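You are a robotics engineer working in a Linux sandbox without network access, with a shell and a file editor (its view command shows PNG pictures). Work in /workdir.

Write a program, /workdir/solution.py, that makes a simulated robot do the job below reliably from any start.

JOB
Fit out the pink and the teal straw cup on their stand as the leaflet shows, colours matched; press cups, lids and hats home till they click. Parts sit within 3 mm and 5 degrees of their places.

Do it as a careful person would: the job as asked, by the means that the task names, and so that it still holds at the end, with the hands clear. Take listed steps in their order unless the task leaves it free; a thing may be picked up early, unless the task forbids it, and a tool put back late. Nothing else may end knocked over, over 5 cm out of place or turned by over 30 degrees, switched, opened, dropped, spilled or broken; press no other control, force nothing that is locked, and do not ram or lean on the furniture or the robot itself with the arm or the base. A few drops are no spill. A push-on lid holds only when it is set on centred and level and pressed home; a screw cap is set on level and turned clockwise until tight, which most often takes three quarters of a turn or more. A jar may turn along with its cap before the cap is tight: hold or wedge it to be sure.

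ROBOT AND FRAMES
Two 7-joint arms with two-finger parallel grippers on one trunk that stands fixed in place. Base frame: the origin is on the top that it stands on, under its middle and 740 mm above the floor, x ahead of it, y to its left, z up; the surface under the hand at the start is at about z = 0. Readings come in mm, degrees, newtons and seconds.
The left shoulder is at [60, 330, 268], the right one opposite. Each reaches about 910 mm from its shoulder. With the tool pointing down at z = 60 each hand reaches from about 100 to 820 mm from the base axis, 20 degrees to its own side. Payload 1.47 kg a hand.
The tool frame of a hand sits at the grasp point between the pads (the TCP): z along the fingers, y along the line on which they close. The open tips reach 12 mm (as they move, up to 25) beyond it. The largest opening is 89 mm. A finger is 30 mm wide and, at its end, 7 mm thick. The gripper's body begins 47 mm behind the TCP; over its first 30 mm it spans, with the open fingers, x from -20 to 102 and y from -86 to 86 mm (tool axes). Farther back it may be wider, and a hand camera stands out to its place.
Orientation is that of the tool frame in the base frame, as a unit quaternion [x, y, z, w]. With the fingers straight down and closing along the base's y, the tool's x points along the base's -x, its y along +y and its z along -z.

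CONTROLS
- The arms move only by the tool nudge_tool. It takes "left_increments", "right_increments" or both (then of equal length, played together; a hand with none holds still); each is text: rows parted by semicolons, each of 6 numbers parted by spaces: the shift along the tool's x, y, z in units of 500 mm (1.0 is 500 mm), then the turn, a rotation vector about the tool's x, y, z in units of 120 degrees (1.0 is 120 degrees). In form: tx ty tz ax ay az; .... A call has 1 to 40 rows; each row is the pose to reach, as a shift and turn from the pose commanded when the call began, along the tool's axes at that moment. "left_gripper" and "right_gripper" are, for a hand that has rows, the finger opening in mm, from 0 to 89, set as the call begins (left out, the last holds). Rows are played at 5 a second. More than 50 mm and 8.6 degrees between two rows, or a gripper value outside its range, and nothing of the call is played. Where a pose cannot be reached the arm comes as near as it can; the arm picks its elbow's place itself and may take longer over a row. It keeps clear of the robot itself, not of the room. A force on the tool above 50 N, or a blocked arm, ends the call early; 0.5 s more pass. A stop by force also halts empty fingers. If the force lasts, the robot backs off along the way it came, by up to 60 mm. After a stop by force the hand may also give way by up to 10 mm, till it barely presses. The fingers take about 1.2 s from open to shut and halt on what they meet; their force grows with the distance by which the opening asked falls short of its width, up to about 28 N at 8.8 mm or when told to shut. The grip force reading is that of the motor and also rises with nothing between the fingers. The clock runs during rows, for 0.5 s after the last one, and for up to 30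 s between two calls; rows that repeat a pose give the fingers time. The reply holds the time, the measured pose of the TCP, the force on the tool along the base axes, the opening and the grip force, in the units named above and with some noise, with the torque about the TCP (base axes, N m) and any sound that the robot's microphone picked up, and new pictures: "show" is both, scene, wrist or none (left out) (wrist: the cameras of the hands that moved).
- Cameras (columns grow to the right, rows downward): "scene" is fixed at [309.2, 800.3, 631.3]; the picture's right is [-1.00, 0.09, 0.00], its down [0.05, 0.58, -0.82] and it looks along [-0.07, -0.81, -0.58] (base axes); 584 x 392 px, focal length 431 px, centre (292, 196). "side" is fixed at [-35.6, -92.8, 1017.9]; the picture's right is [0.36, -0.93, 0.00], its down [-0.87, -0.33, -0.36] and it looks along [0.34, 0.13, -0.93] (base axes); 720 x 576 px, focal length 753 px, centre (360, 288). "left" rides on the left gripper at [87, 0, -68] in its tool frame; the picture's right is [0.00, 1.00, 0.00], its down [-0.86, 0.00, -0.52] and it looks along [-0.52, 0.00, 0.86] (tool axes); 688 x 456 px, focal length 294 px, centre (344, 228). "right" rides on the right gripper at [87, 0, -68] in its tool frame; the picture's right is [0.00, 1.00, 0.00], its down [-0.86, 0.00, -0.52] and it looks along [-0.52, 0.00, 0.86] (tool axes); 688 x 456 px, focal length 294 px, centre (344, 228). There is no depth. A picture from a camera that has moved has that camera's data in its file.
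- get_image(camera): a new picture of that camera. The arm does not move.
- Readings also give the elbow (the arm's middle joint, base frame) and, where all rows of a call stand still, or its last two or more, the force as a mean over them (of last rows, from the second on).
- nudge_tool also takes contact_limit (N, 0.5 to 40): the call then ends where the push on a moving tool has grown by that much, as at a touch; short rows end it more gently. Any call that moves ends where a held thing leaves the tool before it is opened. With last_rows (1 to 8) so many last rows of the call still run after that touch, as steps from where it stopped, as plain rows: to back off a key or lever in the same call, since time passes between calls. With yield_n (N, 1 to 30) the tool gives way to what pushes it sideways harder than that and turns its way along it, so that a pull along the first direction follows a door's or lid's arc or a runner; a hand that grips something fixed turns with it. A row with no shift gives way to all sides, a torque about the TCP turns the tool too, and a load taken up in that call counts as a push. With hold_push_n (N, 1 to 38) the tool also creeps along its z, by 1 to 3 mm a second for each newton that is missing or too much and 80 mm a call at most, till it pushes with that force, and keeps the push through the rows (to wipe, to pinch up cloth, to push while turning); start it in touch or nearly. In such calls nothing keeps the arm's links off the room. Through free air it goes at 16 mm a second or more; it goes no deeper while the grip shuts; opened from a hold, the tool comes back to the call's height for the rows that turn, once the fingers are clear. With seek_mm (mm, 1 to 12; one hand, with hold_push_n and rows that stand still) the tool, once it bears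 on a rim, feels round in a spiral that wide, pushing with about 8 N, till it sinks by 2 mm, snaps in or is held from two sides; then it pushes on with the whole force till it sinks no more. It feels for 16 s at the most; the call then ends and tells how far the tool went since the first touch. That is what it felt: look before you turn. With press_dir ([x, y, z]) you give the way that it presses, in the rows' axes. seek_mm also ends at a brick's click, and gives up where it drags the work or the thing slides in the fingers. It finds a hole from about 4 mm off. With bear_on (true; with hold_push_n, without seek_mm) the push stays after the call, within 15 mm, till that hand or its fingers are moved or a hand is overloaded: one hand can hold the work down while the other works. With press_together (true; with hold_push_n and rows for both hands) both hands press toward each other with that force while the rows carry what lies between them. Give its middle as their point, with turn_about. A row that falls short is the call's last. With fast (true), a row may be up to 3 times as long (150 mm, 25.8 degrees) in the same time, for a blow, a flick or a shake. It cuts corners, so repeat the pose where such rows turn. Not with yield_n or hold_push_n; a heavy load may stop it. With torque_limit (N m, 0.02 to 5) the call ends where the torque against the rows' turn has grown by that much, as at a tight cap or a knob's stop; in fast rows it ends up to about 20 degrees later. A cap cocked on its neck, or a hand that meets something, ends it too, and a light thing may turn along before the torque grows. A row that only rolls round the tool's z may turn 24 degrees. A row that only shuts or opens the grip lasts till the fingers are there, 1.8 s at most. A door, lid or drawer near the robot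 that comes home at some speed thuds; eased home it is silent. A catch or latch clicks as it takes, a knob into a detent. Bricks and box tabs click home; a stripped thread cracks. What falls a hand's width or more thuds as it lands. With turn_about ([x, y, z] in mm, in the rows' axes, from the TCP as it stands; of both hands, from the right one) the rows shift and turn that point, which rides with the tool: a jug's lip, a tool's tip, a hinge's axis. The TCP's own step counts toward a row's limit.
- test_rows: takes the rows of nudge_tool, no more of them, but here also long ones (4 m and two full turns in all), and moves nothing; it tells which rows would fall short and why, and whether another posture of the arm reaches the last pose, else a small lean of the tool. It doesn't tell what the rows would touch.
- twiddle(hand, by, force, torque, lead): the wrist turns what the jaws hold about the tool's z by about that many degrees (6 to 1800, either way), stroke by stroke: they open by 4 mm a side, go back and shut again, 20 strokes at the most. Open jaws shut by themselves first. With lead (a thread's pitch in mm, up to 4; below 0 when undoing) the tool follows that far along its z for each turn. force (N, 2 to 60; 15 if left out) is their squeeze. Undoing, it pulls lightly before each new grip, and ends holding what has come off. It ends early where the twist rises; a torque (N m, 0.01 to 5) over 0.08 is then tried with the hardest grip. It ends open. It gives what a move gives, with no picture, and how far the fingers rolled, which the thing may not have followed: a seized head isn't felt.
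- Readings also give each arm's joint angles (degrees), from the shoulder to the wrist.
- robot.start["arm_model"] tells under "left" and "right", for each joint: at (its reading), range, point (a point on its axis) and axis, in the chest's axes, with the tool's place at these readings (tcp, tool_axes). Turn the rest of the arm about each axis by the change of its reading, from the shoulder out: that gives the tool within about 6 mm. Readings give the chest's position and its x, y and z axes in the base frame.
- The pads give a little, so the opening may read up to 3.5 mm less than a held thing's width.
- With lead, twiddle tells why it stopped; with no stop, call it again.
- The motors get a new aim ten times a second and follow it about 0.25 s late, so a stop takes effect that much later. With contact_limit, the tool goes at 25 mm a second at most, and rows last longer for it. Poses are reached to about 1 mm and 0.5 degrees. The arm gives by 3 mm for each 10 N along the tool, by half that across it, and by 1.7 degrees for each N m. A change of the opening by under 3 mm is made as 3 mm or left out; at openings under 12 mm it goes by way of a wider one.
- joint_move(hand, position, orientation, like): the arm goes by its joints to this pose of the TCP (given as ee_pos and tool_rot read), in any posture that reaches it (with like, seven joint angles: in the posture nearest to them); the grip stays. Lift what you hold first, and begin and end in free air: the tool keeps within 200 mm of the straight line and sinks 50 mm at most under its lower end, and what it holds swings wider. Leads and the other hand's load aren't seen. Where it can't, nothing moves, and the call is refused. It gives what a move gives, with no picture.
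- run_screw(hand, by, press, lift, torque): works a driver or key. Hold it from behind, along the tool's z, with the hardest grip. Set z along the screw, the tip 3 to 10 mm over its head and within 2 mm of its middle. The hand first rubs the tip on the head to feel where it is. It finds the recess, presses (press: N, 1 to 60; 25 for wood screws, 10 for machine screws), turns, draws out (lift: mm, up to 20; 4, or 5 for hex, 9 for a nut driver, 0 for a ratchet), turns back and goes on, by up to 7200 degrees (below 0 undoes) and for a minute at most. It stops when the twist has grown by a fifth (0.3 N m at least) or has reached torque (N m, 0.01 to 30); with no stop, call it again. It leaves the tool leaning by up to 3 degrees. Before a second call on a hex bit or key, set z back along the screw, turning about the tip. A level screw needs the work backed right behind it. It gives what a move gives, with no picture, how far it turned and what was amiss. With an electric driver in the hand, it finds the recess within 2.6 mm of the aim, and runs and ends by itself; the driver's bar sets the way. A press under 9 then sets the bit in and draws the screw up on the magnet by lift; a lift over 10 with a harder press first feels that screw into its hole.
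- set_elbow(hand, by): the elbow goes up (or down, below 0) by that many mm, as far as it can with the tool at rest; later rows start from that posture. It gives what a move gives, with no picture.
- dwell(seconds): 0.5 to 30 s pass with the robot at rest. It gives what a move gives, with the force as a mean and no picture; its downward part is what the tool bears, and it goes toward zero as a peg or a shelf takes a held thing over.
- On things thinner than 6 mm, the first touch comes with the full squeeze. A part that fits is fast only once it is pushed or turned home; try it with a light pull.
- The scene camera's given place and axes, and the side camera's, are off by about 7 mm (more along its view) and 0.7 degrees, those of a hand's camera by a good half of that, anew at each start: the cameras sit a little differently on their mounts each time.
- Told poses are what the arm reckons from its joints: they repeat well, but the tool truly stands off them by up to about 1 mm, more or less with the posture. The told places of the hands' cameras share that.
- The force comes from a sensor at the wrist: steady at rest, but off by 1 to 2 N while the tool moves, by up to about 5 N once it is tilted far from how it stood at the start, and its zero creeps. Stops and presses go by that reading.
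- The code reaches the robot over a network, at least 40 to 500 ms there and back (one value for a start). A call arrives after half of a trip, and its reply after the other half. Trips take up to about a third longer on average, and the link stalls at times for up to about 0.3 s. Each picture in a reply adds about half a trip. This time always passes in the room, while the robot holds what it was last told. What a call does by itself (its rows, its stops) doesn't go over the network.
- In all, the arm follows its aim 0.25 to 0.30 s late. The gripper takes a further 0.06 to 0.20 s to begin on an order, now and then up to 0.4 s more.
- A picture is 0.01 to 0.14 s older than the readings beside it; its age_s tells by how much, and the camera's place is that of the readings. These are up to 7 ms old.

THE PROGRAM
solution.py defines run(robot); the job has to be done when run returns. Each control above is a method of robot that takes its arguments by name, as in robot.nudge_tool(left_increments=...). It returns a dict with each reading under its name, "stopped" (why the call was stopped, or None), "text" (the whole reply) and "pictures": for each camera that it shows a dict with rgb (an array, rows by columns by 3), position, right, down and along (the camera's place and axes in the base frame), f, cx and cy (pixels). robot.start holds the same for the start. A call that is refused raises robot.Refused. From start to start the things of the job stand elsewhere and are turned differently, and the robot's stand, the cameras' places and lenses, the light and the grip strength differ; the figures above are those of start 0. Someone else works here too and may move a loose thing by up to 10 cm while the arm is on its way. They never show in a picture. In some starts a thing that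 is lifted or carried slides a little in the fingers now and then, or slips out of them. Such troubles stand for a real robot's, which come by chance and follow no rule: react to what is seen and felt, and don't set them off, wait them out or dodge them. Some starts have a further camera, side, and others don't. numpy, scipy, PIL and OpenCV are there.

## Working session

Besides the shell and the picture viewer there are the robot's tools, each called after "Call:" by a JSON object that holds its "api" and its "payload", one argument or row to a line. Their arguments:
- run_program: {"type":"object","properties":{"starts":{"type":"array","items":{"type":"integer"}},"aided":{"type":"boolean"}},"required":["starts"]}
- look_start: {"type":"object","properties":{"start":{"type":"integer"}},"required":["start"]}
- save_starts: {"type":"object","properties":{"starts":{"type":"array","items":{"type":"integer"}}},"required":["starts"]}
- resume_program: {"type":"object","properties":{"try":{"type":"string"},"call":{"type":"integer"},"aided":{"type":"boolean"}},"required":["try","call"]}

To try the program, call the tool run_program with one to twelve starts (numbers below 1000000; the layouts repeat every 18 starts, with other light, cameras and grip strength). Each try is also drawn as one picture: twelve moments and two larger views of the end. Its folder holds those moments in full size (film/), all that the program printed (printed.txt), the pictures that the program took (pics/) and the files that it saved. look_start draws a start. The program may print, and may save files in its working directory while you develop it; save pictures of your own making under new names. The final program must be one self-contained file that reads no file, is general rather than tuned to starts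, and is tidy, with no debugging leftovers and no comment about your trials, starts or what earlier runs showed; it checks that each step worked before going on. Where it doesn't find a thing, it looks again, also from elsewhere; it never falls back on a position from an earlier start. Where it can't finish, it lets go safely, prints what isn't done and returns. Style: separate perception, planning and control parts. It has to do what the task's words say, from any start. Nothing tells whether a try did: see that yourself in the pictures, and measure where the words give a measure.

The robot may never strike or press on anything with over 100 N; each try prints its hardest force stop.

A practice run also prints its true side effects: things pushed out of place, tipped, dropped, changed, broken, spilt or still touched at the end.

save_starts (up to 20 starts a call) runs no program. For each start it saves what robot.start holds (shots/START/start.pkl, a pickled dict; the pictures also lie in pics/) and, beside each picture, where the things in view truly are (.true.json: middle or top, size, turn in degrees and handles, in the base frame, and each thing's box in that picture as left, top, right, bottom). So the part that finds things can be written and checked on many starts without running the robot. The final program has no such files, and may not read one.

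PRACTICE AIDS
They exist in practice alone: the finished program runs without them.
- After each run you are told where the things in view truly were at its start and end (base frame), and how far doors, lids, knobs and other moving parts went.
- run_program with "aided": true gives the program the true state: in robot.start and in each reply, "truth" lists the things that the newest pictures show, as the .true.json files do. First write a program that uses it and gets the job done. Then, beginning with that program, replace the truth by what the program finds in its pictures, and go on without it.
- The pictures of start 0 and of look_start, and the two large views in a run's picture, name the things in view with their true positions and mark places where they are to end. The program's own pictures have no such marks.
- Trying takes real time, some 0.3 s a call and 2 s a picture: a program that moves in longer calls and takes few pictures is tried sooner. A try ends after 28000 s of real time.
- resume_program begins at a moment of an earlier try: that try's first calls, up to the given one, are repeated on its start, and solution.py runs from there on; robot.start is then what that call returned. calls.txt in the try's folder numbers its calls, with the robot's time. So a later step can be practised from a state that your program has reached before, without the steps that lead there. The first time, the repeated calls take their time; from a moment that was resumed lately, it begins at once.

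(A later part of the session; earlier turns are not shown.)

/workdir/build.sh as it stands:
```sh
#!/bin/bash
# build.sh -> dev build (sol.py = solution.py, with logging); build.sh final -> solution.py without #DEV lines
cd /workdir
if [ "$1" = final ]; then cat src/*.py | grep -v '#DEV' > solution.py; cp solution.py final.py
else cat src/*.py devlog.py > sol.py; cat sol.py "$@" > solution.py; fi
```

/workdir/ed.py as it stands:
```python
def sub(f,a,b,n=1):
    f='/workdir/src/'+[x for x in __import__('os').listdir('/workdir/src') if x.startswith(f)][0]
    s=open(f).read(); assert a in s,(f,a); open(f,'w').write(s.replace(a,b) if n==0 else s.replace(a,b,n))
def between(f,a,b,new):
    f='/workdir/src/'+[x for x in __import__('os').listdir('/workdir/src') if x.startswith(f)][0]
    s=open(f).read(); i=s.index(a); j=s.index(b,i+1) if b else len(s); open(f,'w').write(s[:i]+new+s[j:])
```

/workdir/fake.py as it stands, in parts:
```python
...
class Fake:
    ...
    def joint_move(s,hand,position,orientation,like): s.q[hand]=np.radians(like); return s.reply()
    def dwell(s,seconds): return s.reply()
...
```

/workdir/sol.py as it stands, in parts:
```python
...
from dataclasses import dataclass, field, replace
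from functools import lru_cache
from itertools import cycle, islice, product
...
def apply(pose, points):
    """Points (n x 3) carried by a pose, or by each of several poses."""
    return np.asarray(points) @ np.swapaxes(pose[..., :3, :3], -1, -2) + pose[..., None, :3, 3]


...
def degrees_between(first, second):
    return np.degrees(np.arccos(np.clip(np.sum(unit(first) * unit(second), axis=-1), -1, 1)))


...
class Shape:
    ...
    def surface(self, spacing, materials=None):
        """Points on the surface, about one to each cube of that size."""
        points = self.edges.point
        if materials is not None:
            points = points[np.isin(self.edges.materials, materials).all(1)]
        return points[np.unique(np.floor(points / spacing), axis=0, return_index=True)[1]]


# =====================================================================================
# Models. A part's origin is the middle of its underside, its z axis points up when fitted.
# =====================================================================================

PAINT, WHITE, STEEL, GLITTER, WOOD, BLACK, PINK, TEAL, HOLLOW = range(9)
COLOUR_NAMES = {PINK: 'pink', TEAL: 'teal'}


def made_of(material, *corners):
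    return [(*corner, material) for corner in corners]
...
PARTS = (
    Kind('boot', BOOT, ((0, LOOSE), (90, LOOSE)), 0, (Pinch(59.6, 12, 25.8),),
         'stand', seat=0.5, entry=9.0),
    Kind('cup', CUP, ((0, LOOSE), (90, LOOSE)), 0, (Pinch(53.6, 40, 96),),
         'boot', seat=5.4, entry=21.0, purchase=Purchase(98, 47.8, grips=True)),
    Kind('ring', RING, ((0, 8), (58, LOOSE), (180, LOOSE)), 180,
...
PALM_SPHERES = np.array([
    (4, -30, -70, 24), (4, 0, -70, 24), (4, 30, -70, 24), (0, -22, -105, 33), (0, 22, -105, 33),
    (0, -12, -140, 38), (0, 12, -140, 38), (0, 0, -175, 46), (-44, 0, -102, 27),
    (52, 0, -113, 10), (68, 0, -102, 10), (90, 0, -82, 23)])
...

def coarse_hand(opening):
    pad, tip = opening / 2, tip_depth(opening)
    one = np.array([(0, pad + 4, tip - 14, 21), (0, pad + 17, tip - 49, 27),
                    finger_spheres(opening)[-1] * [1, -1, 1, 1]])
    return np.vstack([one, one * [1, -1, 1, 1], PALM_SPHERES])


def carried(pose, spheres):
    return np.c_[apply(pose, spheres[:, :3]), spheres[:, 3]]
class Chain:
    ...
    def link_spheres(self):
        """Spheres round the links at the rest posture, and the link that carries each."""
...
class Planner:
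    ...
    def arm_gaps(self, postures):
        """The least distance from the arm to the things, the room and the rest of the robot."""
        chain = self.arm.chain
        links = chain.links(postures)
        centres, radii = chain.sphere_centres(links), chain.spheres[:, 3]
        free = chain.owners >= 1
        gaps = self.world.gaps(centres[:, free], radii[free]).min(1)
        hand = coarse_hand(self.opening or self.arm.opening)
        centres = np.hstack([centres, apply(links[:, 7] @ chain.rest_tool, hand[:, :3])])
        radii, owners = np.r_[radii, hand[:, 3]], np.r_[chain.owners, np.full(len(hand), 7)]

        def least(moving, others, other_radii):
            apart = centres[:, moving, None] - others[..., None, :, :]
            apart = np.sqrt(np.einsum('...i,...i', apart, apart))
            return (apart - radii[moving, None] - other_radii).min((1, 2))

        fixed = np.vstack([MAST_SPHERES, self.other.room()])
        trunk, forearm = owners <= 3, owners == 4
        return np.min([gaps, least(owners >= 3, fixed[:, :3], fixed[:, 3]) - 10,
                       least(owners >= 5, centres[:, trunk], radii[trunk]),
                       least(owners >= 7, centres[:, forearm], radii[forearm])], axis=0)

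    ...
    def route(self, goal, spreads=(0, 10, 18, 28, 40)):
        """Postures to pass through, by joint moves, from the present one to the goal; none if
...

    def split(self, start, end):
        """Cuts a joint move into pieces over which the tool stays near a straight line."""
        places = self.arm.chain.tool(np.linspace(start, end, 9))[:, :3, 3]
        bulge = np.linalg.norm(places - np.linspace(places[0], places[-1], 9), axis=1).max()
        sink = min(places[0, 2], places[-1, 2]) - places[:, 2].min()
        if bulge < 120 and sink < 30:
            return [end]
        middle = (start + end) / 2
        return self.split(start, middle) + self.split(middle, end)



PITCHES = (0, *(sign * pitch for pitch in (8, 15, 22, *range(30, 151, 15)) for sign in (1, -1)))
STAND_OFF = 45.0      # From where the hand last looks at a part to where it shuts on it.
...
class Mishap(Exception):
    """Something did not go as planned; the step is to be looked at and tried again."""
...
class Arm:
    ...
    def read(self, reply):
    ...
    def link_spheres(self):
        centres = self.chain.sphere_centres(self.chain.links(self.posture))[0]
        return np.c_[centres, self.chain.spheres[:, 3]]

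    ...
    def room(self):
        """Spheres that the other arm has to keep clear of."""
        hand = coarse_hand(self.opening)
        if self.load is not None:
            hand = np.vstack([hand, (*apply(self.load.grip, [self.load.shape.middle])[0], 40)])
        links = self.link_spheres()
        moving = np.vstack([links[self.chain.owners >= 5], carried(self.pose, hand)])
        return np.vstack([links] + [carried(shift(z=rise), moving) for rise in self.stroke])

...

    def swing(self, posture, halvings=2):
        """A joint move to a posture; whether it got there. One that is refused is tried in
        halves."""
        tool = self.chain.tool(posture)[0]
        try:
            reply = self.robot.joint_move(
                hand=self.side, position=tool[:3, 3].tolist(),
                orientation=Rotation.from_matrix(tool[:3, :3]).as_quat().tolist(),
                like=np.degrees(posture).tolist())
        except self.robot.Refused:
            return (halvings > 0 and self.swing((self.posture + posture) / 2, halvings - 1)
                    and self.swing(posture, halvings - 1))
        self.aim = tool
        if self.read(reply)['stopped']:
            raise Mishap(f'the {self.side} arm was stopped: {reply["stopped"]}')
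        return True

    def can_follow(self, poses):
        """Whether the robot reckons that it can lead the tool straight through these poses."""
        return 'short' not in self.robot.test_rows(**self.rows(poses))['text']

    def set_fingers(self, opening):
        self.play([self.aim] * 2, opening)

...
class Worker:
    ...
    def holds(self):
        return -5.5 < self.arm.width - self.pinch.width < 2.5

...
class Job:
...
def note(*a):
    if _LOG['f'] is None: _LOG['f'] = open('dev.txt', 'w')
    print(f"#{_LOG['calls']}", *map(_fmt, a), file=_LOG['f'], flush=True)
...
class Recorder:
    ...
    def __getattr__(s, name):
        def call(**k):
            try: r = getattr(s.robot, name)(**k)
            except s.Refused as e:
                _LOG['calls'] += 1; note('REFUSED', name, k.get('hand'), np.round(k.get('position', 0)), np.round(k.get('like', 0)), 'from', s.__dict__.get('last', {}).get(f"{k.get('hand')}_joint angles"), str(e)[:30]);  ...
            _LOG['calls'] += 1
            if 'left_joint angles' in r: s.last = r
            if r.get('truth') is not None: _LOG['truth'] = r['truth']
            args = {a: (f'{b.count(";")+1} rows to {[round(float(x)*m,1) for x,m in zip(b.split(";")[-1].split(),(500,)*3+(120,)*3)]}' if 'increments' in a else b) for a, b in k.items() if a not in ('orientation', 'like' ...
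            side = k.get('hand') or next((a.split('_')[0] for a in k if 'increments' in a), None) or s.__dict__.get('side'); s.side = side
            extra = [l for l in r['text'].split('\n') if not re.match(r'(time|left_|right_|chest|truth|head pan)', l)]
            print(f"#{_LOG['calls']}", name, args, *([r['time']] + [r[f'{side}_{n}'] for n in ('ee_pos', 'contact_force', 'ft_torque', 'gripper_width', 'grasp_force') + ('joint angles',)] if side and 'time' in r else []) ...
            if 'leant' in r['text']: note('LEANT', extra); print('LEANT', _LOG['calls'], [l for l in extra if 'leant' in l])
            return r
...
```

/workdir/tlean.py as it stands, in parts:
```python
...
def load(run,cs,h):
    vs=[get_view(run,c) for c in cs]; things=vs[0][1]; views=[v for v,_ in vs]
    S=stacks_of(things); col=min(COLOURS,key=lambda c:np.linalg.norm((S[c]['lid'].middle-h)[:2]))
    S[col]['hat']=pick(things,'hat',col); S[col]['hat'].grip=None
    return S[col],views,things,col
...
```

```bash
cd /workdir && python - <<'EOF'
from ed import *
sub('10','''        return points[np.unique(np.floor(points / spacing), axis=0, return_index=True)[1]]
''','''        return points[np.unique(np.floor(points / spacing), axis=0, return_index=True)[1]]

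    @cached_property
    def spheres(self):
        """A few spheres (x, y, z, radius) that together hold the body."""
        points, size = self.surface(6.0), self.high - self.low + 1
        cells = ((points - self.low) / size * np.ceil(size / 45)).astype(int)
        groups = [points[(cells == cell).all(1)] for cell in np.unique(cells, axis=0)]
        centres = [(group.min(0) + group.max(0)) / 2 for group in groups]
        return np.array([(*centre, np.linalg.norm(group - centre, axis=1).max())
                         for centre, group in zip(centres, groups)])
''')
sub('00','from functools import lru_cache','from functools import cached_property, lru_cache')
sub('25','''def coarse_hand(opening):
    pad, tip''','''def coarse_hand(opening, load):
    """Fewer and larger spheres, round a hand and what it holds."""
    pad, tip''')
sub('25','''    return np.vstack([one, one * [1, -1, 1, 1], PALM_SPHERES])


def carried''','''    held = [] if load is None else [carried(load.grip, load.shape.spheres)]
    return np.vstack([one, one * [1, -1, 1, 1], PALM_SPHERES, *held])


def carried''')
sub('50','coarse_hand(self.opening or self.arm.opening)','coarse_hand(self.opening or self.arm.opening, self.arm.load)')
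sub('60','''        hand = coarse_hand(self.opening)
        if self.load is not None:
            hand = np.vstack([hand, (*apply(self.load.grip, [self.load.shape.middle])[0], 40)])
        links = self.link_spheres()
''','''        hand, links = coarse_hand(self.opening, self.load), self.link_spheres()
''')
between('50','    def split(self',None,'''    def split(self, start, end):
        """Cuts a joint move into pieces over which the tool stays near a straight line. The
        robot evens out the tilting of a load with its elbow, so that is kept even, too."""
        tools = self.arm.chain.tool(np.linspace(start, end, 9))
        places, ups = tools[:, :3, 3], tools[:, 2, :3]
        bulge = np.linalg.norm(places - np.linspace(places[0], places[-1], 9), axis=1).max()
        sink = min(places[0, 2], places[-1, 2]) - places[:, 2].min()
        sway = degrees_between(ups, np.linspace(ups[0], ups[-1], 9)).max()
        if bulge < 120 and sink < 30 and (sway < 4 or self.arm.load is None):
            return [end]
        middle = (start + end) / 2
        return self.split(start, middle) + self.split(middle, end)
''')
between('60','    def swing(self','    def can_follow','''    def joint_move(self, posture):
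        """Why the move ended early, or None."""
        tool = self.chain.tool(posture)[0]
        reply = self.robot.joint_move(
            hand=self.side, position=tool[:3, 3].tolist(),
            orientation=Rotation.from_matrix(tool[:3, :3]).as_quat().tolist(),
            like=np.degrees(posture).tolist())
        self.aim = tool
        return self.read(reply)['stopped']

    def swing(self, posture, halvings=2):
        """A joint move to a posture; whether it got there. One that is refused is tried in
        halves. An arm that meets something goes back."""
        before = self.posture
        try:
            stopped = self.joint_move(posture)
        except self.robot.Refused:
            return (halvings > 0 and self.swing((before + posture) / 2, halvings - 1)
                    and self.swing(posture, halvings - 1))
        if stopped:
            with suppress(self.robot.Refused):
                self.joint_move(before)
            raise Mishap(f'the {self.side} arm was stopped: {stopped}')
        return True

''')
s=open('devlog.py').read()
s=s.replace("""            if 'leant' in r['text']:""","""            if name == 'joint_move':
                d = np.abs(np.subtract(r[f'{side}_joint angles'], k['like'])).max()
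                if d > 4: note('ASTRAY', side, np.round(k['like']), r[f'{side}_joint angles'])
            if 'leant' in r['text']:""")
open('devlog.py','w').write(s)
EOF
grep -n "coarse_hand" src/*.py; ./build.sh; python - <<'EOF'
from sol import *
for k in PARTS: s=k.shape.spheres; print(k.name,len(s),s[:,3].max().round())
EOF
python t383.py | sed -n '/--- deliver/,$p'; grep -h "left the tool" runs/03[347]*/replies.txt | cut -c1-60 | awk '{print $2}' | sort | uniq -c
```

```text
src/25_robot.py:44:def coarse_hand(opening, load):
src/50_planning.py:71:        hand = coarse_hand(self.opening or self.arm.opening, self.arm.load)
src/60_control.py:57:        hand, links = coarse_hand(self.opening, self.load), self.link_spheres()
boot 4 24.0
cup 12 26.0
ring 10 24.0
lid 4 21.0
straw 4 19.0
charm 1 21.0
hat 1 15.0
--- deliver
dict_keys(['stand', 'boot']) [-38.6  -7.   27.4 112.5 -10.9 101.7 153.2]
way [  44.8   24.3   37.2  125.9 -116.9   88.1  143.1] (array([-382.]), array([0])) [369. 167. 225.]
    [  11.3  -34.2   22.   152.3  -14.4   69.1 -128.5] [-453. -454. -454. -454. -455. -455. -454.] [ 320. -257.  201.]
    [ 16.2 -27.6  24.  147.8 -28.1  72.5 -92. ] [-454. -454. -453. -452. -452. -450. -449.] [ 346. -249.  220.]
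    [ 21.  -21.   25.9 143.4 -41.9  75.8 -55.6] [-449. -448. -446. -444. -442. -440. -437.] [ 378. -224.  245.]
    [ 25.9 -14.4  27.9 138.9 -55.6  79.1 -19.1] [-437. -435. -432. -429. -426. -423. -419.] [ 409. -179.  272.]
    [ 30.6  -4.7  30.2 135.7 -70.9  81.3  21.4] [-419. -415. -410. -404. -399. -395. -393.] [ 433. -112.  272.]
    [ 35.4   5.   32.6 132.4 -86.3  83.6  62. ] [-393. -392. -390. -388. -386. -384. -382.] [439. -25. 264.]
    [  44.8   24.3   37.2  125.9 -116.9   88.1  143.1] [-382. -382. -382. -382. -382. -382. -382.] [369. 167. 225.]
way [  26.6   10.9   38.7  140.2 -155.3   63.6  161.1] (array([-382.]), array([0])) [372. 161. 225.]
    [   9.2  -38.3   21.   151.5  -16.4   65.8 -132.1] [-453. -454. -454. -454. -455. -455. -456.] [ 346. -262.  233.]
    [ 11.8 -35.8  22.  146.1 -32.2  65.7 -99.3] [-456. -456. -456. -456. -456. -457. -457.] [ 390. -256.  288.]
    [ 14.5 -33.4  23.1 140.8 -48.   65.7 -66.4] [-457. -457. -457. -457. -457. -456. -456.] [ 429. -235.  354.]
    [ 17.1 -30.9  24.1 135.5 -63.8  65.7 -33.6] [-456. -456. -456. -456. -455. -455. -455.] [ 459. -199.  428.]
    [ 19.5 -20.5  27.7 136.6 -86.7  65.2  15.1] [-455. -451. -448. -445. -441. -437. -433.] [ 492. -133.  406.]
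    [  21.9  -10.    31.4  137.8 -109.5   64.6   63.8] [-433. -429. -425. -421. -416. -412. -407.] [497. -36. 364.]
    [  24.2    0.4   35.1  139.  -132.4   64.1  112.4] [-407. -402. -397. -392. -391. -389. -388.] [459.  70. 300.]
    [  26.6   10.9   38.7  140.2 -155.3   63.6  161.1] [-388. -386. -384. -382. -382. -382. -382.] [372. 161. 225.]
      1 joint_move
      3 nudge_tool
```

```bash
cd /workdir && cat > xj.py <<'EOF'

def run(robot):
    job = Job(robot); arm = job.right.arm
    def go(q):
        t0 = robot.dwell(seconds=0.5)['time']
        try: s = arm.joint_move(q)
        except robot.Refused as e:
            print('refused', np.degrees(q).round(), e); return
        print('asked', np.degrees(q).round().tolist(), 'got', np.degrees(arm.posture).round().tolist(), (s or '')[:60])
    q0 = np.radians([6.5,-40.8,20,156.8,-0.6,65.8,-165]); n = np.radians([25.9, -14.4, 27.9, 138.9, -55.6, 79.1, -19.1])
    job.world.safe_height = 125
    for p in job.right.planner.route(q0): go(p)
    go(n); go(q0)
    arm.set_fingers(0)
    go(n); go(q0)
EOF
./build.sh xj.py
```

```text
(no output)
```

Call:
{"api": "run_program", "payload": {
  "starts": [383],
  "aided": true
}}

```text
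start 383: the program ran to its end; ended at 24 s after 11 calls; force stops 0; side effects: none; picture: runs/039_start383/film.png
truly, at the start (base frame, mm): white cup stand middle [378.0, 102.0, 13.0], turned -92.0 degrees; pink cup boot middle [228.0, -106.0, 21.0], turned 24.0 degrees; pink handle ring middle [410.0, -162.0, 40.0], turned -96.0 degrees; pink straw middle [401.0, -302.0, 91.0], turned -96.0 degrees; snowflake charm middle [231.0, -195.0, 21.0], turned -96.0 degrees; teal cup boot middle [217.0, 454.0, 21.0], turned 32.0 degrees; teal handle ring middle [415.0, 332.0, 40.0], turned -89.0 degrees; teal straw middle [418.0, 472.0, 91.0], turned -89.0 degrees; snowflake charm middle [239.0, 380.0, 21.0], turned -89.0 degrees; pink glitter cup middle [308.0, -250.0, 35.0], turned -179.0 degrees; pink cup lid middle [337.0, -162.0, 17.0], turned 176.0 degrees; pink straw hat middle [207.0, -237.0, 16.0], turned -11.0 degrees; teal glitter cup middle [305.0, 397.0, 35.0], turned 179.0 degrees; teal cup lid middle [244.0, 269.0, 17.0], turned -83.0 degrees; teal straw hat middle [412.0, 430.0, 15.0], turned 4.0 degrees; teal parts board middle [329.0, 381.0, 32.0], turned -89.0 degrees
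truly, at the end (base frame, mm): white cup stand middle [378.0, 102.0, 13.0], turned -92.0 degrees; pink cup boot middle [228.0, -106.0, 21.0], turned 24.0 degrees; pink handle ring middle [410.0, -162.0, 40.0], turned -96.0 degrees; pink straw middle [401.0, -302.0, 91.0], turned -96.0 degrees; snowflake charm middle [231.0, -195.0, 21.0], turned -96.0 degrees; teal cup boot middle [217.0, 454.0, 21.0], turned 32.0 degrees; teal handle ring middle [415.0, 332.0, 40.0], turned -89.0 degrees; teal straw middle [418.0, 472.0, 91.0], turned -89.0 degrees; snowflake charm middle [239.0, 380.0, 21.0], turned -89.0 degrees; pink glitter cup middle [308.0, -250.0, 35.0], turned -179.0 degrees; pink cup lid middle [337.0, -162.0, 17.0], turned 176.0 degrees; pink straw hat middle [207.0, -237.0, 16.0], turned -11.0 degrees; teal glitter cup middle [305.0, 397.0, 35.0], turned 179.0 degrees; teal cup lid middle [244.0, 269.0, 17.0], turned -83.0 degrees; teal straw hat middle [412.0, 430.0, 15.0], turned 4.0 degrees; pink parts board middle [320.0, -203.0, 32.0], turned -96.0 degrees
asked [6.0, -41.0, 20.0, 157.0, -1.0, 66.0, -165.0] got [6.0, -41.0, 20.0, 157.0, -0.0, 66.0, -165.0] 
asked [26.0, -14.0, 28.0, 139.0, -56.0, 79.0, -19.0] got [25.0, -14.0, 29.0, 139.0, -56.0, 79.0, -19.0] 
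asked [6.0, -41.0, 20.0, 157.0, -1.0, 66.0, -165.0] got [6.0, -41.0, 20.0, 157.0, -0.0, 66.0, -165.0] 
asked [26.0, -14.0, 28.0, 139.0, -56.0, 79.0, -19.0] got [24.0, -14.0, 30.0, 139.0, -55.0, 79.0, -19.0] 
asked [6.0, -41.0, 20.0, 157.0, -1.0, 66.0, -165.0] got [6.0, -41.0, 20.0, 157.0, -0.0, 66.0, -165.0]
```

```bash
cd /workdir && ./build.sh && cp -r src src_v11
```

```text
(no output)
```

Call:
{"api": "run_program", "payload": {
  "starts": [401,406,411,407,396,402,397,399,400,405],
  "aided": true
}}

```text
start 401: the program ran to its end; ended at 1269 s after 680 calls; force stops 0; side effects: none; picture: runs/040_start401/film.png
truly, at the start (base frame, mm): white cup stand middle [378.0, 102.0, 13.0], turned -92.0 degrees; pink cup boot middle [228.0, -106.0, 21.0], turned 24.0 degrees; pink handle ring middle [410.0, -162.0, 40.0], turned -96.0 degrees; pink straw middle [401.0, -302.0, 91.0], turned -96.0 degrees; snowflake charm middle [231.0, -195.0, 21.0], turned -96.0 degrees; teal cup boot middle [217.0, 453.0, 21.0], turned 32.0 degrees; teal handle ring middle [415.0, 332.0, 40.0], turned -89.0 degrees; teal straw middle [418.0, 472.0, 91.0], turned -89.0 degrees; snowflake charm middle [239.0, 380.0, 21.0], turned -89.0 degrees; pink glitter cup middle [308.0, -251.0, 35.0], turned -179.0 degrees; pink cup lid middle [336.0, -162.0, 17.0], turned 176.0 degrees; pink straw hat middle [207.0, -237.0, 16.0], turned -11.0 degrees; teal glitter cup middle [305.0, 397.0, 35.0], turned 179.0 degrees; teal cup lid middle [244.0, 269.0, 17.0], turned -83.0 degrees; teal straw hat middle [412.0, 430.0, 15.0], turned 4.0 degrees; pink parts board middle [320.0, -204.0, 32.0], turned -96.0 degrees
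truly, at the end (base frame, mm): white cup stand middle [378.0, 102.0, 13.0], turned -92.0 degrees; pink cup boot middle [381.0, 169.0, 29.0], turned -68.0 degrees; pink handle ring middle [381.0, 170.0, 100.0], turned 87.0 degrees; pink straw middle [381.0, 170.0, 113.0], turned -18.0 degrees; snowflake charm middle [381.0, 169.0, 149.0], turned -153.0 degrees; teal cup boot middle [376.0, 34.0, 29.0], turned -15.0 degrees; teal handle ring middle [376.0, 34.0, 100.0], turned -92.0 degrees; teal straw middle [377.0, 34.0, 113.0], turned -151.0 degrees; snowflake charm middle [377.0, 34.0, 149.0], turned -92.0 degrees; pink glitter cup middle [381.0, 169.0, 78.0], turned 164.0 degrees; pink cup lid middle [381.0, 169.0, 136.0], turned -142.0 degrees; pink straw hat middle [381.0, 170.0, 199.0], turned -38.0 degrees; teal glitter cup middle [376.0, 34.0, 78.0], turned 49.0 degrees; teal cup lid middle [376.0, 34.0, 136.0], turned -55.0 degrees; teal straw hat middle [376.0, 32.0, 199.0], turned 80.0 degrees; teal parts board middle [329.0, 381.0, 32.0], turned -89.0 degrees
Setback at the pink cup: the cup has moved.
Setback at the teal charm: the charm does not sit right.

start 406: the program ran to its end; ended at 1238 s after 647 calls; force stops 0; side effects: none; picture: runs/040_start406/film.png
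truly, at the start (base frame, mm): white cup stand middle [323.0, 103.0, 13.0], turned -166.0 degrees; pink cup boot middle [253.0, -101.0, 21.0], turned -91.0 degrees; pink handle ring middle [423.0, -129.0, 40.0], turned -91.0 degrees; pink straw middle [425.0, -269.0, 91.0], turned -91.0 degrees; snowflake charm middle [247.0, -176.0, 21.0], turned -91.0 degrees; teal cup boot middle [217.0, 258.0, 21.0], turned 177.0 degrees; teal handle ring middle [417.0, 328.0, 40.0], turned -83.0 degrees; teal straw middle [406.0, 467.0, 91.0], turned -83.0 degrees; snowflake charm middle [237.0, 357.0, 21.0], turned -83.0 degrees; pink glitter cup middle [230.0, -253.0, 35.0], turned 15.0 degrees; pink cup lid middle [339.0, -179.0, 17.0], turned -55.0 degrees; pink straw hat middle [344.0, -37.0, 7.0], turned 95.0 degrees; teal glitter cup middle [323.0, 442.0, 66.0], turned -83.0 degrees; teal cup lid middle [310.0, 248.0, 17.0], turned -28.0 degrees; teal straw hat middle [218.0, 397.0, 15.0], turned -100.0 degrees; leaflet middle [588.0, 43.0, 133.0], turned -89.0 degrees
truly, at the end (base frame, mm): white cup stand middle [323.0, 103.0, 13.0], turned -166.0 degrees; pink cup boot middle [388.0, 120.0, 29.0], turned 163.0 degrees; pink handle ring middle [389.0, 119.0, 100.0], turned 14.0 degrees; pink straw middle [388.0, 120.0, 113.0], turned -29.0 degrees; snowflake charm middle [388.0, 120.0, 149.0], turned -167.0 degrees; teal cup boot middle [258.0, 86.0, 29.0], turned 178.0 degrees; teal handle ring middle [258.0, 87.0, 100.0], turned -166.0 degrees; teal straw middle [258.0, 87.0, 113.0], turned -158.0 degrees; snowflake charm middle [258.0, 87.0, 149.0], turned -166.0 degrees; pink glitter cup middle [388.0, 120.0, 78.0], turned -60.0 degrees; pink cup lid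 middle [388.0, 120.0, 136.0], turned -11.0 degrees; pink straw hat middle [388.0, 120.0, 199.0], turned -117.0 degrees; teal glitter cup middle [258.0, 86.0, 78.0], turned -158.0 degrees; teal cup lid middle [258.0, 86.0, 136.0], turned -59.0 degrees; teal straw hat middle [257.0, 85.0, 199.0], turned 82.0 degrees; teal parts board middle [327.0, 367.0, 32.0], turned -83.0 degrees
Setback at the pink cup: the cup has moved.

start 411: the program ran to its end; ended at 1287 s after 693 calls; force stops 0; side effects: none; picture: runs/040_start411/film.png
truly, at the start (base frame, mm): white cup stand middle [336.0, 60.0, 13.0], turned -177.0 degrees; pink cup boot middle [231.0, -74.0, 21.0], turned -12.0 degrees; pink handle ring middle [413.0, -120.0, 40.0], turned -90.0 degrees; pink straw middle [418.0, -260.0, 91.0], turned -90.0 degrees; snowflake charm middle [238.0, -170.0, 21.0], turned -90.0 degrees; teal cup boot middle [232.0, 279.0, 21.0], turned -53.0 degrees; teal handle ring middle [419.0, 327.0, 40.0], turned -91.0 degrees; teal straw middle [426.0, 467.0, 91.0], turned -91.0 degrees; snowflake charm middle [245.0, 380.0, 21.0], turned -91.0 degrees; pink glitter cup middle [360.0, -234.0, 35.0], turned 68.0 degrees; pink cup lid middle [315.0, -96.0, 17.0], turned 82.0 degrees; pink straw hat middle [315.0, -34.0, 7.0], turned 134.0 degrees; teal glitter cup middle [364.0, 457.0, 35.0], turned 160.0 degrees; teal cup lid middle [330.0, 349.0, 17.0], turned -91.0 degrees; teal straw hat middle [219.0, 431.0, 15.0], turned 160.0 degrees; pink parts board middle [328.0, -170.0, 32.0], turned -90.0 degrees
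truly, at the end (base frame, mm): white cup stand middle [336.0, 60.0, 13.0], turned -177.0 degrees; pink cup boot middle [405.0, 63.0, 29.0], turned 5.0 degrees; pink handle ring middle [405.0, 63.0, 100.0], turned 2.0 degrees; pink straw middle [404.0, 63.0, 113.0], turned -43.0 degrees; snowflake charm middle [404.0, 63.0, 149.0], turned -178.0 degrees; teal cup boot middle [267.0, 56.0, 29.0], turned -65.0 degrees; teal handle ring middle [267.0, 56.0, 100.0], turned -177.0 degrees; teal straw middle [266.0, 56.0, 113.0], turned -164.0 degrees; snowflake charm middle [267.0, 56.0, 149.0], turned -177.0 degrees; pink glitter cup middle [405.0, 63.0, 78.0], turned 26.0 degrees; pink cup lid middle [405.0, 63.0, 136.0], turned 114.0 degrees; pink straw hat middle [404.0, 63.0, 199.0], turned -98.0 degrees; teal glitter cup middle [267.0, 56.0, 78.0], turned -16.0 degrees; teal cup lid middle [267.0, 56.0, 136.0], turned -165.0 degrees; teal straw hat middle [267.0, 56.0, 199.0], turned 10.0 degrees; teal parts board middle [335.0, 379.0, 32.0], turned -91.0 degrees
Setback at the pink cup: the cup is not where it was.
Setback at the teal lid: the lid is not seen where it was.

start 407: the program ran to its end; ended at 1164 s after 634 calls; force stops 0; side effects: none; picture: runs/040_start407/film.png
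truly, at the start (base frame, mm): white cup stand middle [274.0, 20.0, 13.0], turned 18.0 degrees; pink cup boot middle [233.0, -188.0, 21.0], turned 145.0 degrees; pink handle ring middle [419.0, -225.0, 40.0], turned -92.0 degrees; pink straw middle [418.0, -365.0, 91.0], turned -92.0 degrees; snowflake charm middle [242.0, -268.0, 21.0], turned -92.0 degrees; teal cup boot middle [259.0, 198.0, 21.0], turned -90.0 degrees; teal handle ring middle [429.0, 223.0, 40.0], turned -90.0 degrees; teal straw middle [435.0, 363.0, 91.0], turned -90.0 degrees; snowflake charm middle [254.0, 273.0, 21.0], turned -90.0 degrees; pink glitter cup middle [333.0, -347.0, 66.0], turned -92.0 degrees; pink cup lid middle [336.0, -219.0, 17.0], turned 10.0 degrees; pink straw hat middle [298.0, -136.0, 11.0], turned 128.0 degrees; teal glitter cup middle [253.0, 339.0, 35.0], turned -47.0 degrees; teal cup lid middle [335.0, 214.0, 17.0], turned -94.0 degrees; teal straw hat middle [439.0, 333.0, 15.0], turned -14.0 degrees; pink parts board middle [331.0, -272.0, 32.0], turned -92.0 degrees
truly, at the end (base frame, mm): white cup stand middle [274.0, 20.0, 13.0], turned 18.0 degrees; pink cup boot middle [210.0, -3.0, 29.0], turned 134.0 degrees; pink handle ring middle [210.0, -2.0, 100.0], turned 19.0 degrees; pink straw middle [210.0, -3.0, 113.0], turned -14.0 degrees; snowflake charm middle [210.0, -3.0, 149.0], turned -41.0 degrees; teal cup boot middle [338.0, 42.0, 29.0], turned -101.0 degrees; teal handle ring middle [338.0, 42.0, 100.0], turned -161.0 degrees; teal straw middle [338.0, 42.0, 113.0], turned -167.0 degrees; snowflake charm middle [338.0, 42.0, 149.0], turned -104.0 degrees; pink glitter cup middle [210.0, -3.0, 78.0], turned -44.0 degrees; pink cup lid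 middle [210.0, -3.0, 136.0], turned 60.0 degrees; pink straw hat middle [210.0, -3.0, 199.0], turned -7.0 degrees; teal glitter cup middle [338.0, 42.0, 78.0], turned -112.0 degrees; teal cup lid middle [338.0, 42.0, 136.0], turned -90.0 degrees; teal straw hat middle [338.0, 42.0, 199.0], turned 116.0 degrees; pink parts board middle [331.0, -272.0, 32.0], turned -92.0 degrees

start 396: the program ran to its end; ended at 1397 s after 697 calls; force stops 0; side effects: none; picture: runs/040_start396/film.png
truly, at the start (base frame, mm): white cup stand middle [231.0, 64.0, 13.0], turned 9.0 degrees; pink cup boot middle [151.0, -158.0, 21.0], turned -108.0 degrees; pink handle ring middle [367.0, -218.0, 35.0], turned 74.0 degrees; pink straw middle [365.0, -302.0, 91.0], turned -85.0 degrees; snowflake charm middle [178.0, -229.0, 21.0], turned -85.0 degrees; teal cup boot middle [277.0, 193.0, 19.0], turned -17.0 degrees; teal handle ring middle [363.0, 280.0, 40.0], turned -90.0 degrees; teal straw middle [368.0, 420.0, 91.0], turned -90.0 degrees; snowflake charm middle [188.0, 330.0, 21.0], turned -90.0 degrees; pink glitter cup middle [280.0, -295.0, 66.0], turned -85.0 degrees; pink cup lid middle [260.0, -191.0, 17.0], turned -85.0 degrees; pink straw hat middle [200.0, -284.0, 16.0], turned 16.0 degrees; teal glitter cup middle [283.0, 405.0, 66.0], turned -90.0 degrees; teal cup lid middle [273.0, 300.0, 17.0], turned -90.0 degrees; teal straw hat middle [225.0, 377.0, 15.0], turned 155.0 degrees; leaflet middle [528.0, 26.0, 133.0], turned -90.0 degrees
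truly, at the end (base frame, mm): white cup stand middle [231.0, 64.0, 13.0], turned 9.0 degrees; pink cup boot middle [164.0, 54.0, 29.0], turned -158.0 degrees; pink handle ring middle [164.0, 54.0, 100.0], turned -171.0 degrees; pink straw middle [164.0, 55.0, 113.0], turned -1.0 degrees; snowflake charm middle [164.0, 53.0, 149.0], turned -50.0 degrees; teal cup boot middle [298.0, 75.0, 29.0], turned -21.0 degrees; teal handle ring middle [298.0, 74.0, 100.0], turned -171.0 degrees; teal straw middle [297.0, 74.0, 113.0], turned -157.0 degrees; snowflake charm middle [298.0, 75.0, 149.0], turned -172.0 degrees; pink glitter cup middle [164.0, 54.0, 78.0], turned -61.0 degrees; pink cup lid middle [164.0, 54.0, 136.0], turned 43.0 degrees; pink straw hat middle [164.0, 53.0, 199.0], turned 2.0 degrees; teal glitter cup middle [298.0, 75.0, 78.0], turned -156.0 degrees; teal cup lid middle [298.0, 75.0, 136.0], turned 173.0 degrees; teal straw hat middle [298.0, 75.0, 199.0], turned 18.0 degrees; teal parts board middle [278.0, 330.0, 32.0], turned -90.0 degrees
Setback at the pink lid: the lid is not seen where it was.
LEANT 630 ['the right forearm leant on something, up to 20 N']
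LEANT 631 ['the right forearm leant on something, up to 15 N']
Setback at the pink hat: the right arm was stopped: stopped (right hand): the arm was blocked (forearm on something outside); the commanded pose is now the measured one.

start 402: the program ran to its end; ended at 1180 s after 654 calls; force stops 0; side effects: none; picture: runs/040_start402/film.png
truly, at the start (base frame, mm): white cup stand middle [327.0, -56.0, 13.0], turned 176.0 degrees; pink cup boot middle [243.0, -195.0, 21.0], turned -90.0 degrees; pink handle ring middle [413.0, -220.0, 40.0], turned -90.0 degrees; pink straw middle [418.0, -360.0, 91.0], turned -90.0 degrees; snowflake charm middle [238.0, -270.0, 21.0], turned -90.0 degrees; teal cup boot middle [258.0, 152.0, 20.0], turned -54.0 degrees; teal handle ring middle [378.0, 161.0, 31.0], turned 17.0 degrees; teal straw middle [383.0, 385.0, 91.0], turned -85.0 degrees; snowflake charm middle [211.0, 280.0, 21.0], turned -85.0 degrees; pink glitter cup middle [333.0, -345.0, 66.0], turned -90.0 degrees; pink cup lid middle [332.0, -219.0, 17.0], turned 119.0 degrees; pink straw hat middle [400.0, -316.0, 16.0], turned 106.0 degrees; teal glitter cup middle [287.0, 335.0, 35.0], turned -69.0 degrees; teal cup lid middle [299.0, 257.0, 17.0], turned -85.0 degrees; teal straw hat middle [397.0, 332.0, 15.0], turned 23.0 degrees; leaflet middle [585.0, 18.0, 133.0], turned -95.0 degrees
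truly, at the end (base frame, mm): white cup stand middle [327.0, -56.0, 13.0], turned 176.0 degrees; pink cup boot middle [394.0, -60.0, 29.0], turned -78.0 degrees; pink handle ring middle [394.0, -60.0, 100.0], turned -4.0 degrees; pink straw middle [394.0, -60.0, 113.0], turned -35.0 degrees; snowflake charm middle [395.0, -60.0, 149.0], turned -124.0 degrees; teal cup boot middle [260.0, -51.0, 29.0], turned -67.0 degrees; teal handle ring middle [259.0, -51.0, 100.0], turned -6.0 degrees; teal straw middle [260.0, -52.0, 113.0], turned -149.0 degrees; snowflake charm middle [260.0, -51.0, 149.0], turned 116.0 degrees; pink glitter cup middle [394.0, -60.0, 78.0], turned -45.0 degrees; pink cup lid middle [394.0, -60.0, 136.0], turned 160.0 degrees; pink straw hat middle [394.0, -60.0, 199.0], turned -42.0 degrees; teal glitter cup middle [260.0, -51.0, 78.0], turned 50.0 degrees; teal cup lid middle [260.0, -51.0, 136.0], turned 134.0 degrees; teal straw hat middle [260.0, -52.0, 199.0], turned 49.0 degrees; pink parts board middle [328.0, -270.0, 32.0], turned -90.0 degrees
Setback at the teal straw: the straw has moved.

start 397: the program ran to its end; ended at 1119 s after 631 calls; force stops 0; side effects: none; picture: runs/040_start397/film.png
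truly, at the start (base frame, mm): white cup stand middle [328.0, 26.0, 13.0], turned 5.0 degrees; pink cup boot middle [243.0, -145.0, 21.0], turned -90.0 degrees; pink handle ring middle [413.0, -170.0, 40.0], turned -90.0 degrees; pink straw middle [418.0, -310.0, 91.0], turned -90.0 degrees; snowflake charm middle [238.0, -220.0, 21.0], turned -90.0 degrees; teal cup boot middle [219.0, 193.0, 19.0], turned 80.0 degrees; teal handle ring middle [409.0, 276.0, 40.0], turned -91.0 degrees; teal straw middle [416.0, 416.0, 91.0], turned -91.0 degrees; snowflake charm middle [235.0, 330.0, 21.0], turned -91.0 degrees; pink glitter cup middle [333.0, -295.0, 66.0], turned -90.0 degrees; pink cup lid middle [323.0, -190.0, 17.0], turned -90.0 degrees; pink straw hat middle [288.0, -75.0, 7.0], turned -135.0 degrees; teal glitter cup middle [331.0, 403.0, 66.0], turned -91.0 degrees; teal cup lid middle [320.0, 325.0, 17.0], turned 113.0 degrees; teal straw hat middle [263.0, 177.0, 7.0], turned 40.0 degrees; teal parts board middle [325.0, 328.0, 32.0], turned -91.0 degrees
truly, at the end (base frame, mm): white cup stand middle [328.0, 26.0, 13.0], turned 5.0 degrees; pink cup boot middle [261.0, 21.0, 29.0], turned -115.0 degrees; pink handle ring middle [261.0, 21.0, 100.0], turned 4.0 degrees; pink straw middle [261.0, 21.0, 113.0], turned -25.0 degrees; snowflake charm middle [261.0, 21.0, 149.0], turned -56.0 degrees; teal cup boot middle [395.0, 32.0, 29.0], turned 131.0 degrees; teal handle ring middle [396.0, 32.0, 100.0], turned -176.0 degrees; teal straw middle [395.0, 32.0, 113.0], turned -145.0 degrees; snowflake charm middle [395.0, 32.0, 149.0], turned -115.0 degrees; pink glitter cup middle [261.0, 21.0, 78.0], turned -40.0 degrees; pink cup lid middle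 [261.0, 21.0, 136.0], turned -56.0 degrees; pink straw hat middle [261.0, 21.0, 199.0], turned -33.0 degrees; teal glitter cup middle [395.0, 32.0, 78.0], turned -148.0 degrees; teal cup lid middle [395.0, 32.0, 136.0], turned 72.0 degrees; teal straw hat middle [396.0, 32.0, 199.0], turned -94.0 degrees; pink parts board middle [328.0, -220.0, 32.0], turned -90.0 degrees

start 399: the program ran to its end; ended at 1436 s after 678 calls; force stops 0; side effects: none; picture: runs/040_start399/film.png
truly, at the start (base frame, mm): white cup stand middle [289.0, 3.0, 13.0], turned 173.0 degrees; pink cup boot middle [243.0, -195.0, 21.0], turned -90.0 degrees; pink handle ring middle [413.0, -220.0, 40.0], turned -90.0 degrees; pink straw middle [418.0, -360.0, 91.0], turned -90.0 degrees; snowflake charm middle [238.0, -270.0, 21.0], turned -90.0 degrees; teal cup boot middle [225.0, 256.0, 21.0], turned -103.0 degrees; teal handle ring middle [320.0, 180.0, 31.0], turned -17.0 degrees; teal straw middle [434.0, 376.0, 91.0], turned -103.0 degrees; snowflake charm middle [238.0, 330.0, 21.0], turned -103.0 degrees; pink glitter cup middle [329.0, -304.0, 35.0], turned -8.0 degrees; pink cup lid middle [329.0, -218.0, 17.0], turned 11.0 degrees; pink straw hat middle [238.0, -345.0, 22.0], turned -90.0 degrees; teal glitter cup middle [322.0, 364.0, 35.0], turned -47.0 degrees; teal cup lid middle [314.0, 281.0, 17.0], turned -103.0 degrees; teal straw hat middle [374.0, 283.0, 15.0], turned -162.0 degrees; leaflet middle [592.0, -103.0, 133.0], turned -84.0 degrees
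truly, at the end (base frame, mm): white cup stand middle [289.0, 3.0, 13.0], turned 173.0 degrees; pink cup boot middle [357.0, -4.0, 29.0], turned -82.0 degrees; pink handle ring middle [357.0, -4.0, 100.0], turned -7.0 degrees; pink straw middle [356.0, -4.0, 113.0], turned -35.0 degrees; snowflake charm middle [357.0, -4.0, 149.0], turned -127.0 degrees; teal cup boot middle [222.0, 10.0, 29.0], turned -140.0 degrees; teal handle ring middle [222.0, 11.0, 100.0], turned -6.0 degrees; teal straw middle [221.0, 11.0, 113.0], turned -166.0 degrees; snowflake charm middle [221.0, 10.0, 149.0], turned 174.0 degrees; pink glitter cup middle [357.0, -4.0, 78.0], turned -136.0 degrees; pink cup lid middle [357.0, -4.0, 136.0], turned 64.0 degrees; pink straw hat middle [357.0, -4.0, 199.0], turned -66.0 degrees; teal glitter cup middle [222.0, 10.0, 78.0], turned 69.0 degrees; teal cup lid middle [222.0, 10.0, 136.0], turned -171.0 degrees; teal straw hat middle [221.0, 11.0, 199.0], turned 8.0 degrees; pink parts board middle [328.0, -270.0, 32.0], turned -90.0 degrees
Setback at the pink cup: the cup is not where it was.

start 400: the program ran to its end; ended at 1076 s after 624 calls; force stops 0; side effects: none; picture: runs/040_start400/film.png
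truly, at the start (base frame, mm): white cup stand middle [286.0, 5.0, 13.0], turned 104.0 degrees; pink cup boot middle [428.0, -166.0, 21.0], turned -73.0 degrees; pink handle ring middle [435.0, -255.0, 21.0], turned -174.0 degrees; pink straw middle [418.0, -360.0, 91.0], turned -90.0 degrees; snowflake charm middle [238.0, -270.0, 21.0], turned -90.0 degrees; teal cup boot middle [244.0, 204.0, 21.0], turned -90.0 degrees; teal handle ring middle [414.0, 229.0, 40.0], turned -90.0 degrees; teal straw middle [419.0, 369.0, 91.0], turned -90.0 degrees; snowflake charm middle [239.0, 279.0, 21.0], turned -90.0 degrees; pink glitter cup middle [333.0, -345.0, 66.0], turned -90.0 degrees; pink cup lid middle [326.0, -274.0, 17.0], turned -90.0 degrees; pink straw hat middle [269.0, -327.0, 15.0], turned -103.0 degrees; teal glitter cup middle [358.0, 356.0, 35.0], turned -108.0 degrees; teal cup lid middle [324.0, 249.0, 17.0], turned -90.0 degrees; teal straw hat middle [239.0, 354.0, 22.0], turned -90.0 degrees; teal parts board middle [329.0, 279.0, 32.0], turned -90.0 degrees
truly, at the end (base frame, mm): white cup stand middle [286.0, 5.0, 13.0], turned 104.0 degrees; pink cup boot middle [303.0, -61.0, 29.0], turned -44.0 degrees; pink handle ring middle [304.0, -61.0, 100.0], turned -76.0 degrees; pink straw middle [304.0, -61.0, 113.0], turned -31.0 degrees; snowflake charm middle [304.0, -60.0, 149.0], turned -75.0 degrees; teal cup boot middle [270.0, 71.0, 29.0], turned -92.0 degrees; teal handle ring middle [269.0, 71.0, 100.0], turned -75.0 degrees; teal straw middle [269.0, 71.0, 113.0], turned -150.0 degrees; snowflake charm middle [270.0, 71.0, 149.0], turned -136.0 degrees; pink glitter cup middle [303.0, -61.0, 78.0], turned -59.0 degrees; pink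 cup lid middle [303.0, -61.0, 136.0], turned -46.0 degrees; pink straw hat middle [304.0, -60.0, 199.0], turned -36.0 degrees; teal glitter cup middle [270.0, 71.0, 78.0], turned -4.0 degrees; teal cup lid middle [270.0, 71.0, 136.0], turned -136.0 degrees; teal straw hat middle [269.0, 71.0, 199.0], turned 164.0 degrees; pink parts board middle [328.0, -270.0, 32.0], turned -90.0 degrees

start 405: the program ran to its end; ended at 1586 s after 742 calls; force stops 0; side effects: none; picture: runs/040_start405/film.png
truly, at the start (base frame, mm): white cup stand middle [361.0, 59.0, 13.0], turned 91.0 degrees; pink cup boot middle [254.0, -141.0, 21.0], turned -92.0 degrees; pink handle ring middle [423.0, -171.0, 40.0], turned -92.0 degrees; pink straw middle [424.0, -311.0, 91.0], turned -92.0 degrees; snowflake charm middle [247.0, -216.0, 21.0], turned -92.0 degrees; teal cup boot middle [346.0, 335.0, 21.0], turned 179.0 degrees; teal handle ring middle [420.0, 280.0, 40.0], turned -94.0 degrees; teal straw middle [434.0, 419.0, 91.0], turned -94.0 degrees; snowflake charm middle [249.0, 341.0, 21.0], turned -94.0 degrees; pink glitter cup middle [340.0, -294.0, 66.0], turned -92.0 degrees; pink cup lid middle [339.0, -163.0, 17.0], turned 75.0 degrees; pink straw hat middle [319.0, -234.0, 16.0], turned 59.0 degrees; teal glitter cup middle [348.0, 410.0, 66.0], turned -94.0 degrees; teal cup lid middle [323.0, 237.0, 17.0], turned 166.0 degrees; teal straw hat middle [211.0, 236.0, 15.0], turned 164.0 degrees; leaflet middle [609.0, 24.0, 133.0], turned -85.0 degrees
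truly, at the end (base frame, mm): white cup stand middle [361.0, 59.0, 13.0], turned 91.0 degrees; pink cup boot middle [363.0, -10.0, 29.0], turned -107.0 degrees; pink handle ring middle [363.0, -10.0, 100.0], turned -89.0 degrees; pink straw middle [364.0, -10.0, 113.0], turned -45.0 degrees; snowflake charm middle [363.0, -10.0, 149.0], turned 32.0 degrees; teal cup boot middle [361.0, 126.0, 29.0], turned -180.0 degrees; teal handle ring middle [361.0, 126.0, 100.0], turned -89.0 degrees; teal straw middle [361.0, 125.0, 113.0], turned -157.0 degrees; snowflake charm middle [361.0, 126.0, 149.0], turned -89.0 degrees; pink glitter cup middle [363.0, -10.0, 78.0], turned -18.0 degrees; pink cup lid middle [363.0, -10.0, 136.0], turned 137.0 degrees; pink straw hat middle [364.0, -10.0, 199.0], turned -35.0 degrees; teal glitter cup middle [361.0, 126.0, 78.0], turned -138.0 degrees; teal cup lid middle [361.0, 126.0, 136.0], turned 152.0 degrees; teal straw hat middle [361.0, 127.0, 199.0], turned 62.0 degrees; teal parts board middle [339.0, 335.0, 32.0], turned -94.0 degrees
Setback at the pink lid: the lid slipped out of the fingers.
Setback at the pink charm: the right arm was stopped: stopped (right hand): the held thing left the tool; the commanded pose is now the measured one.
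```

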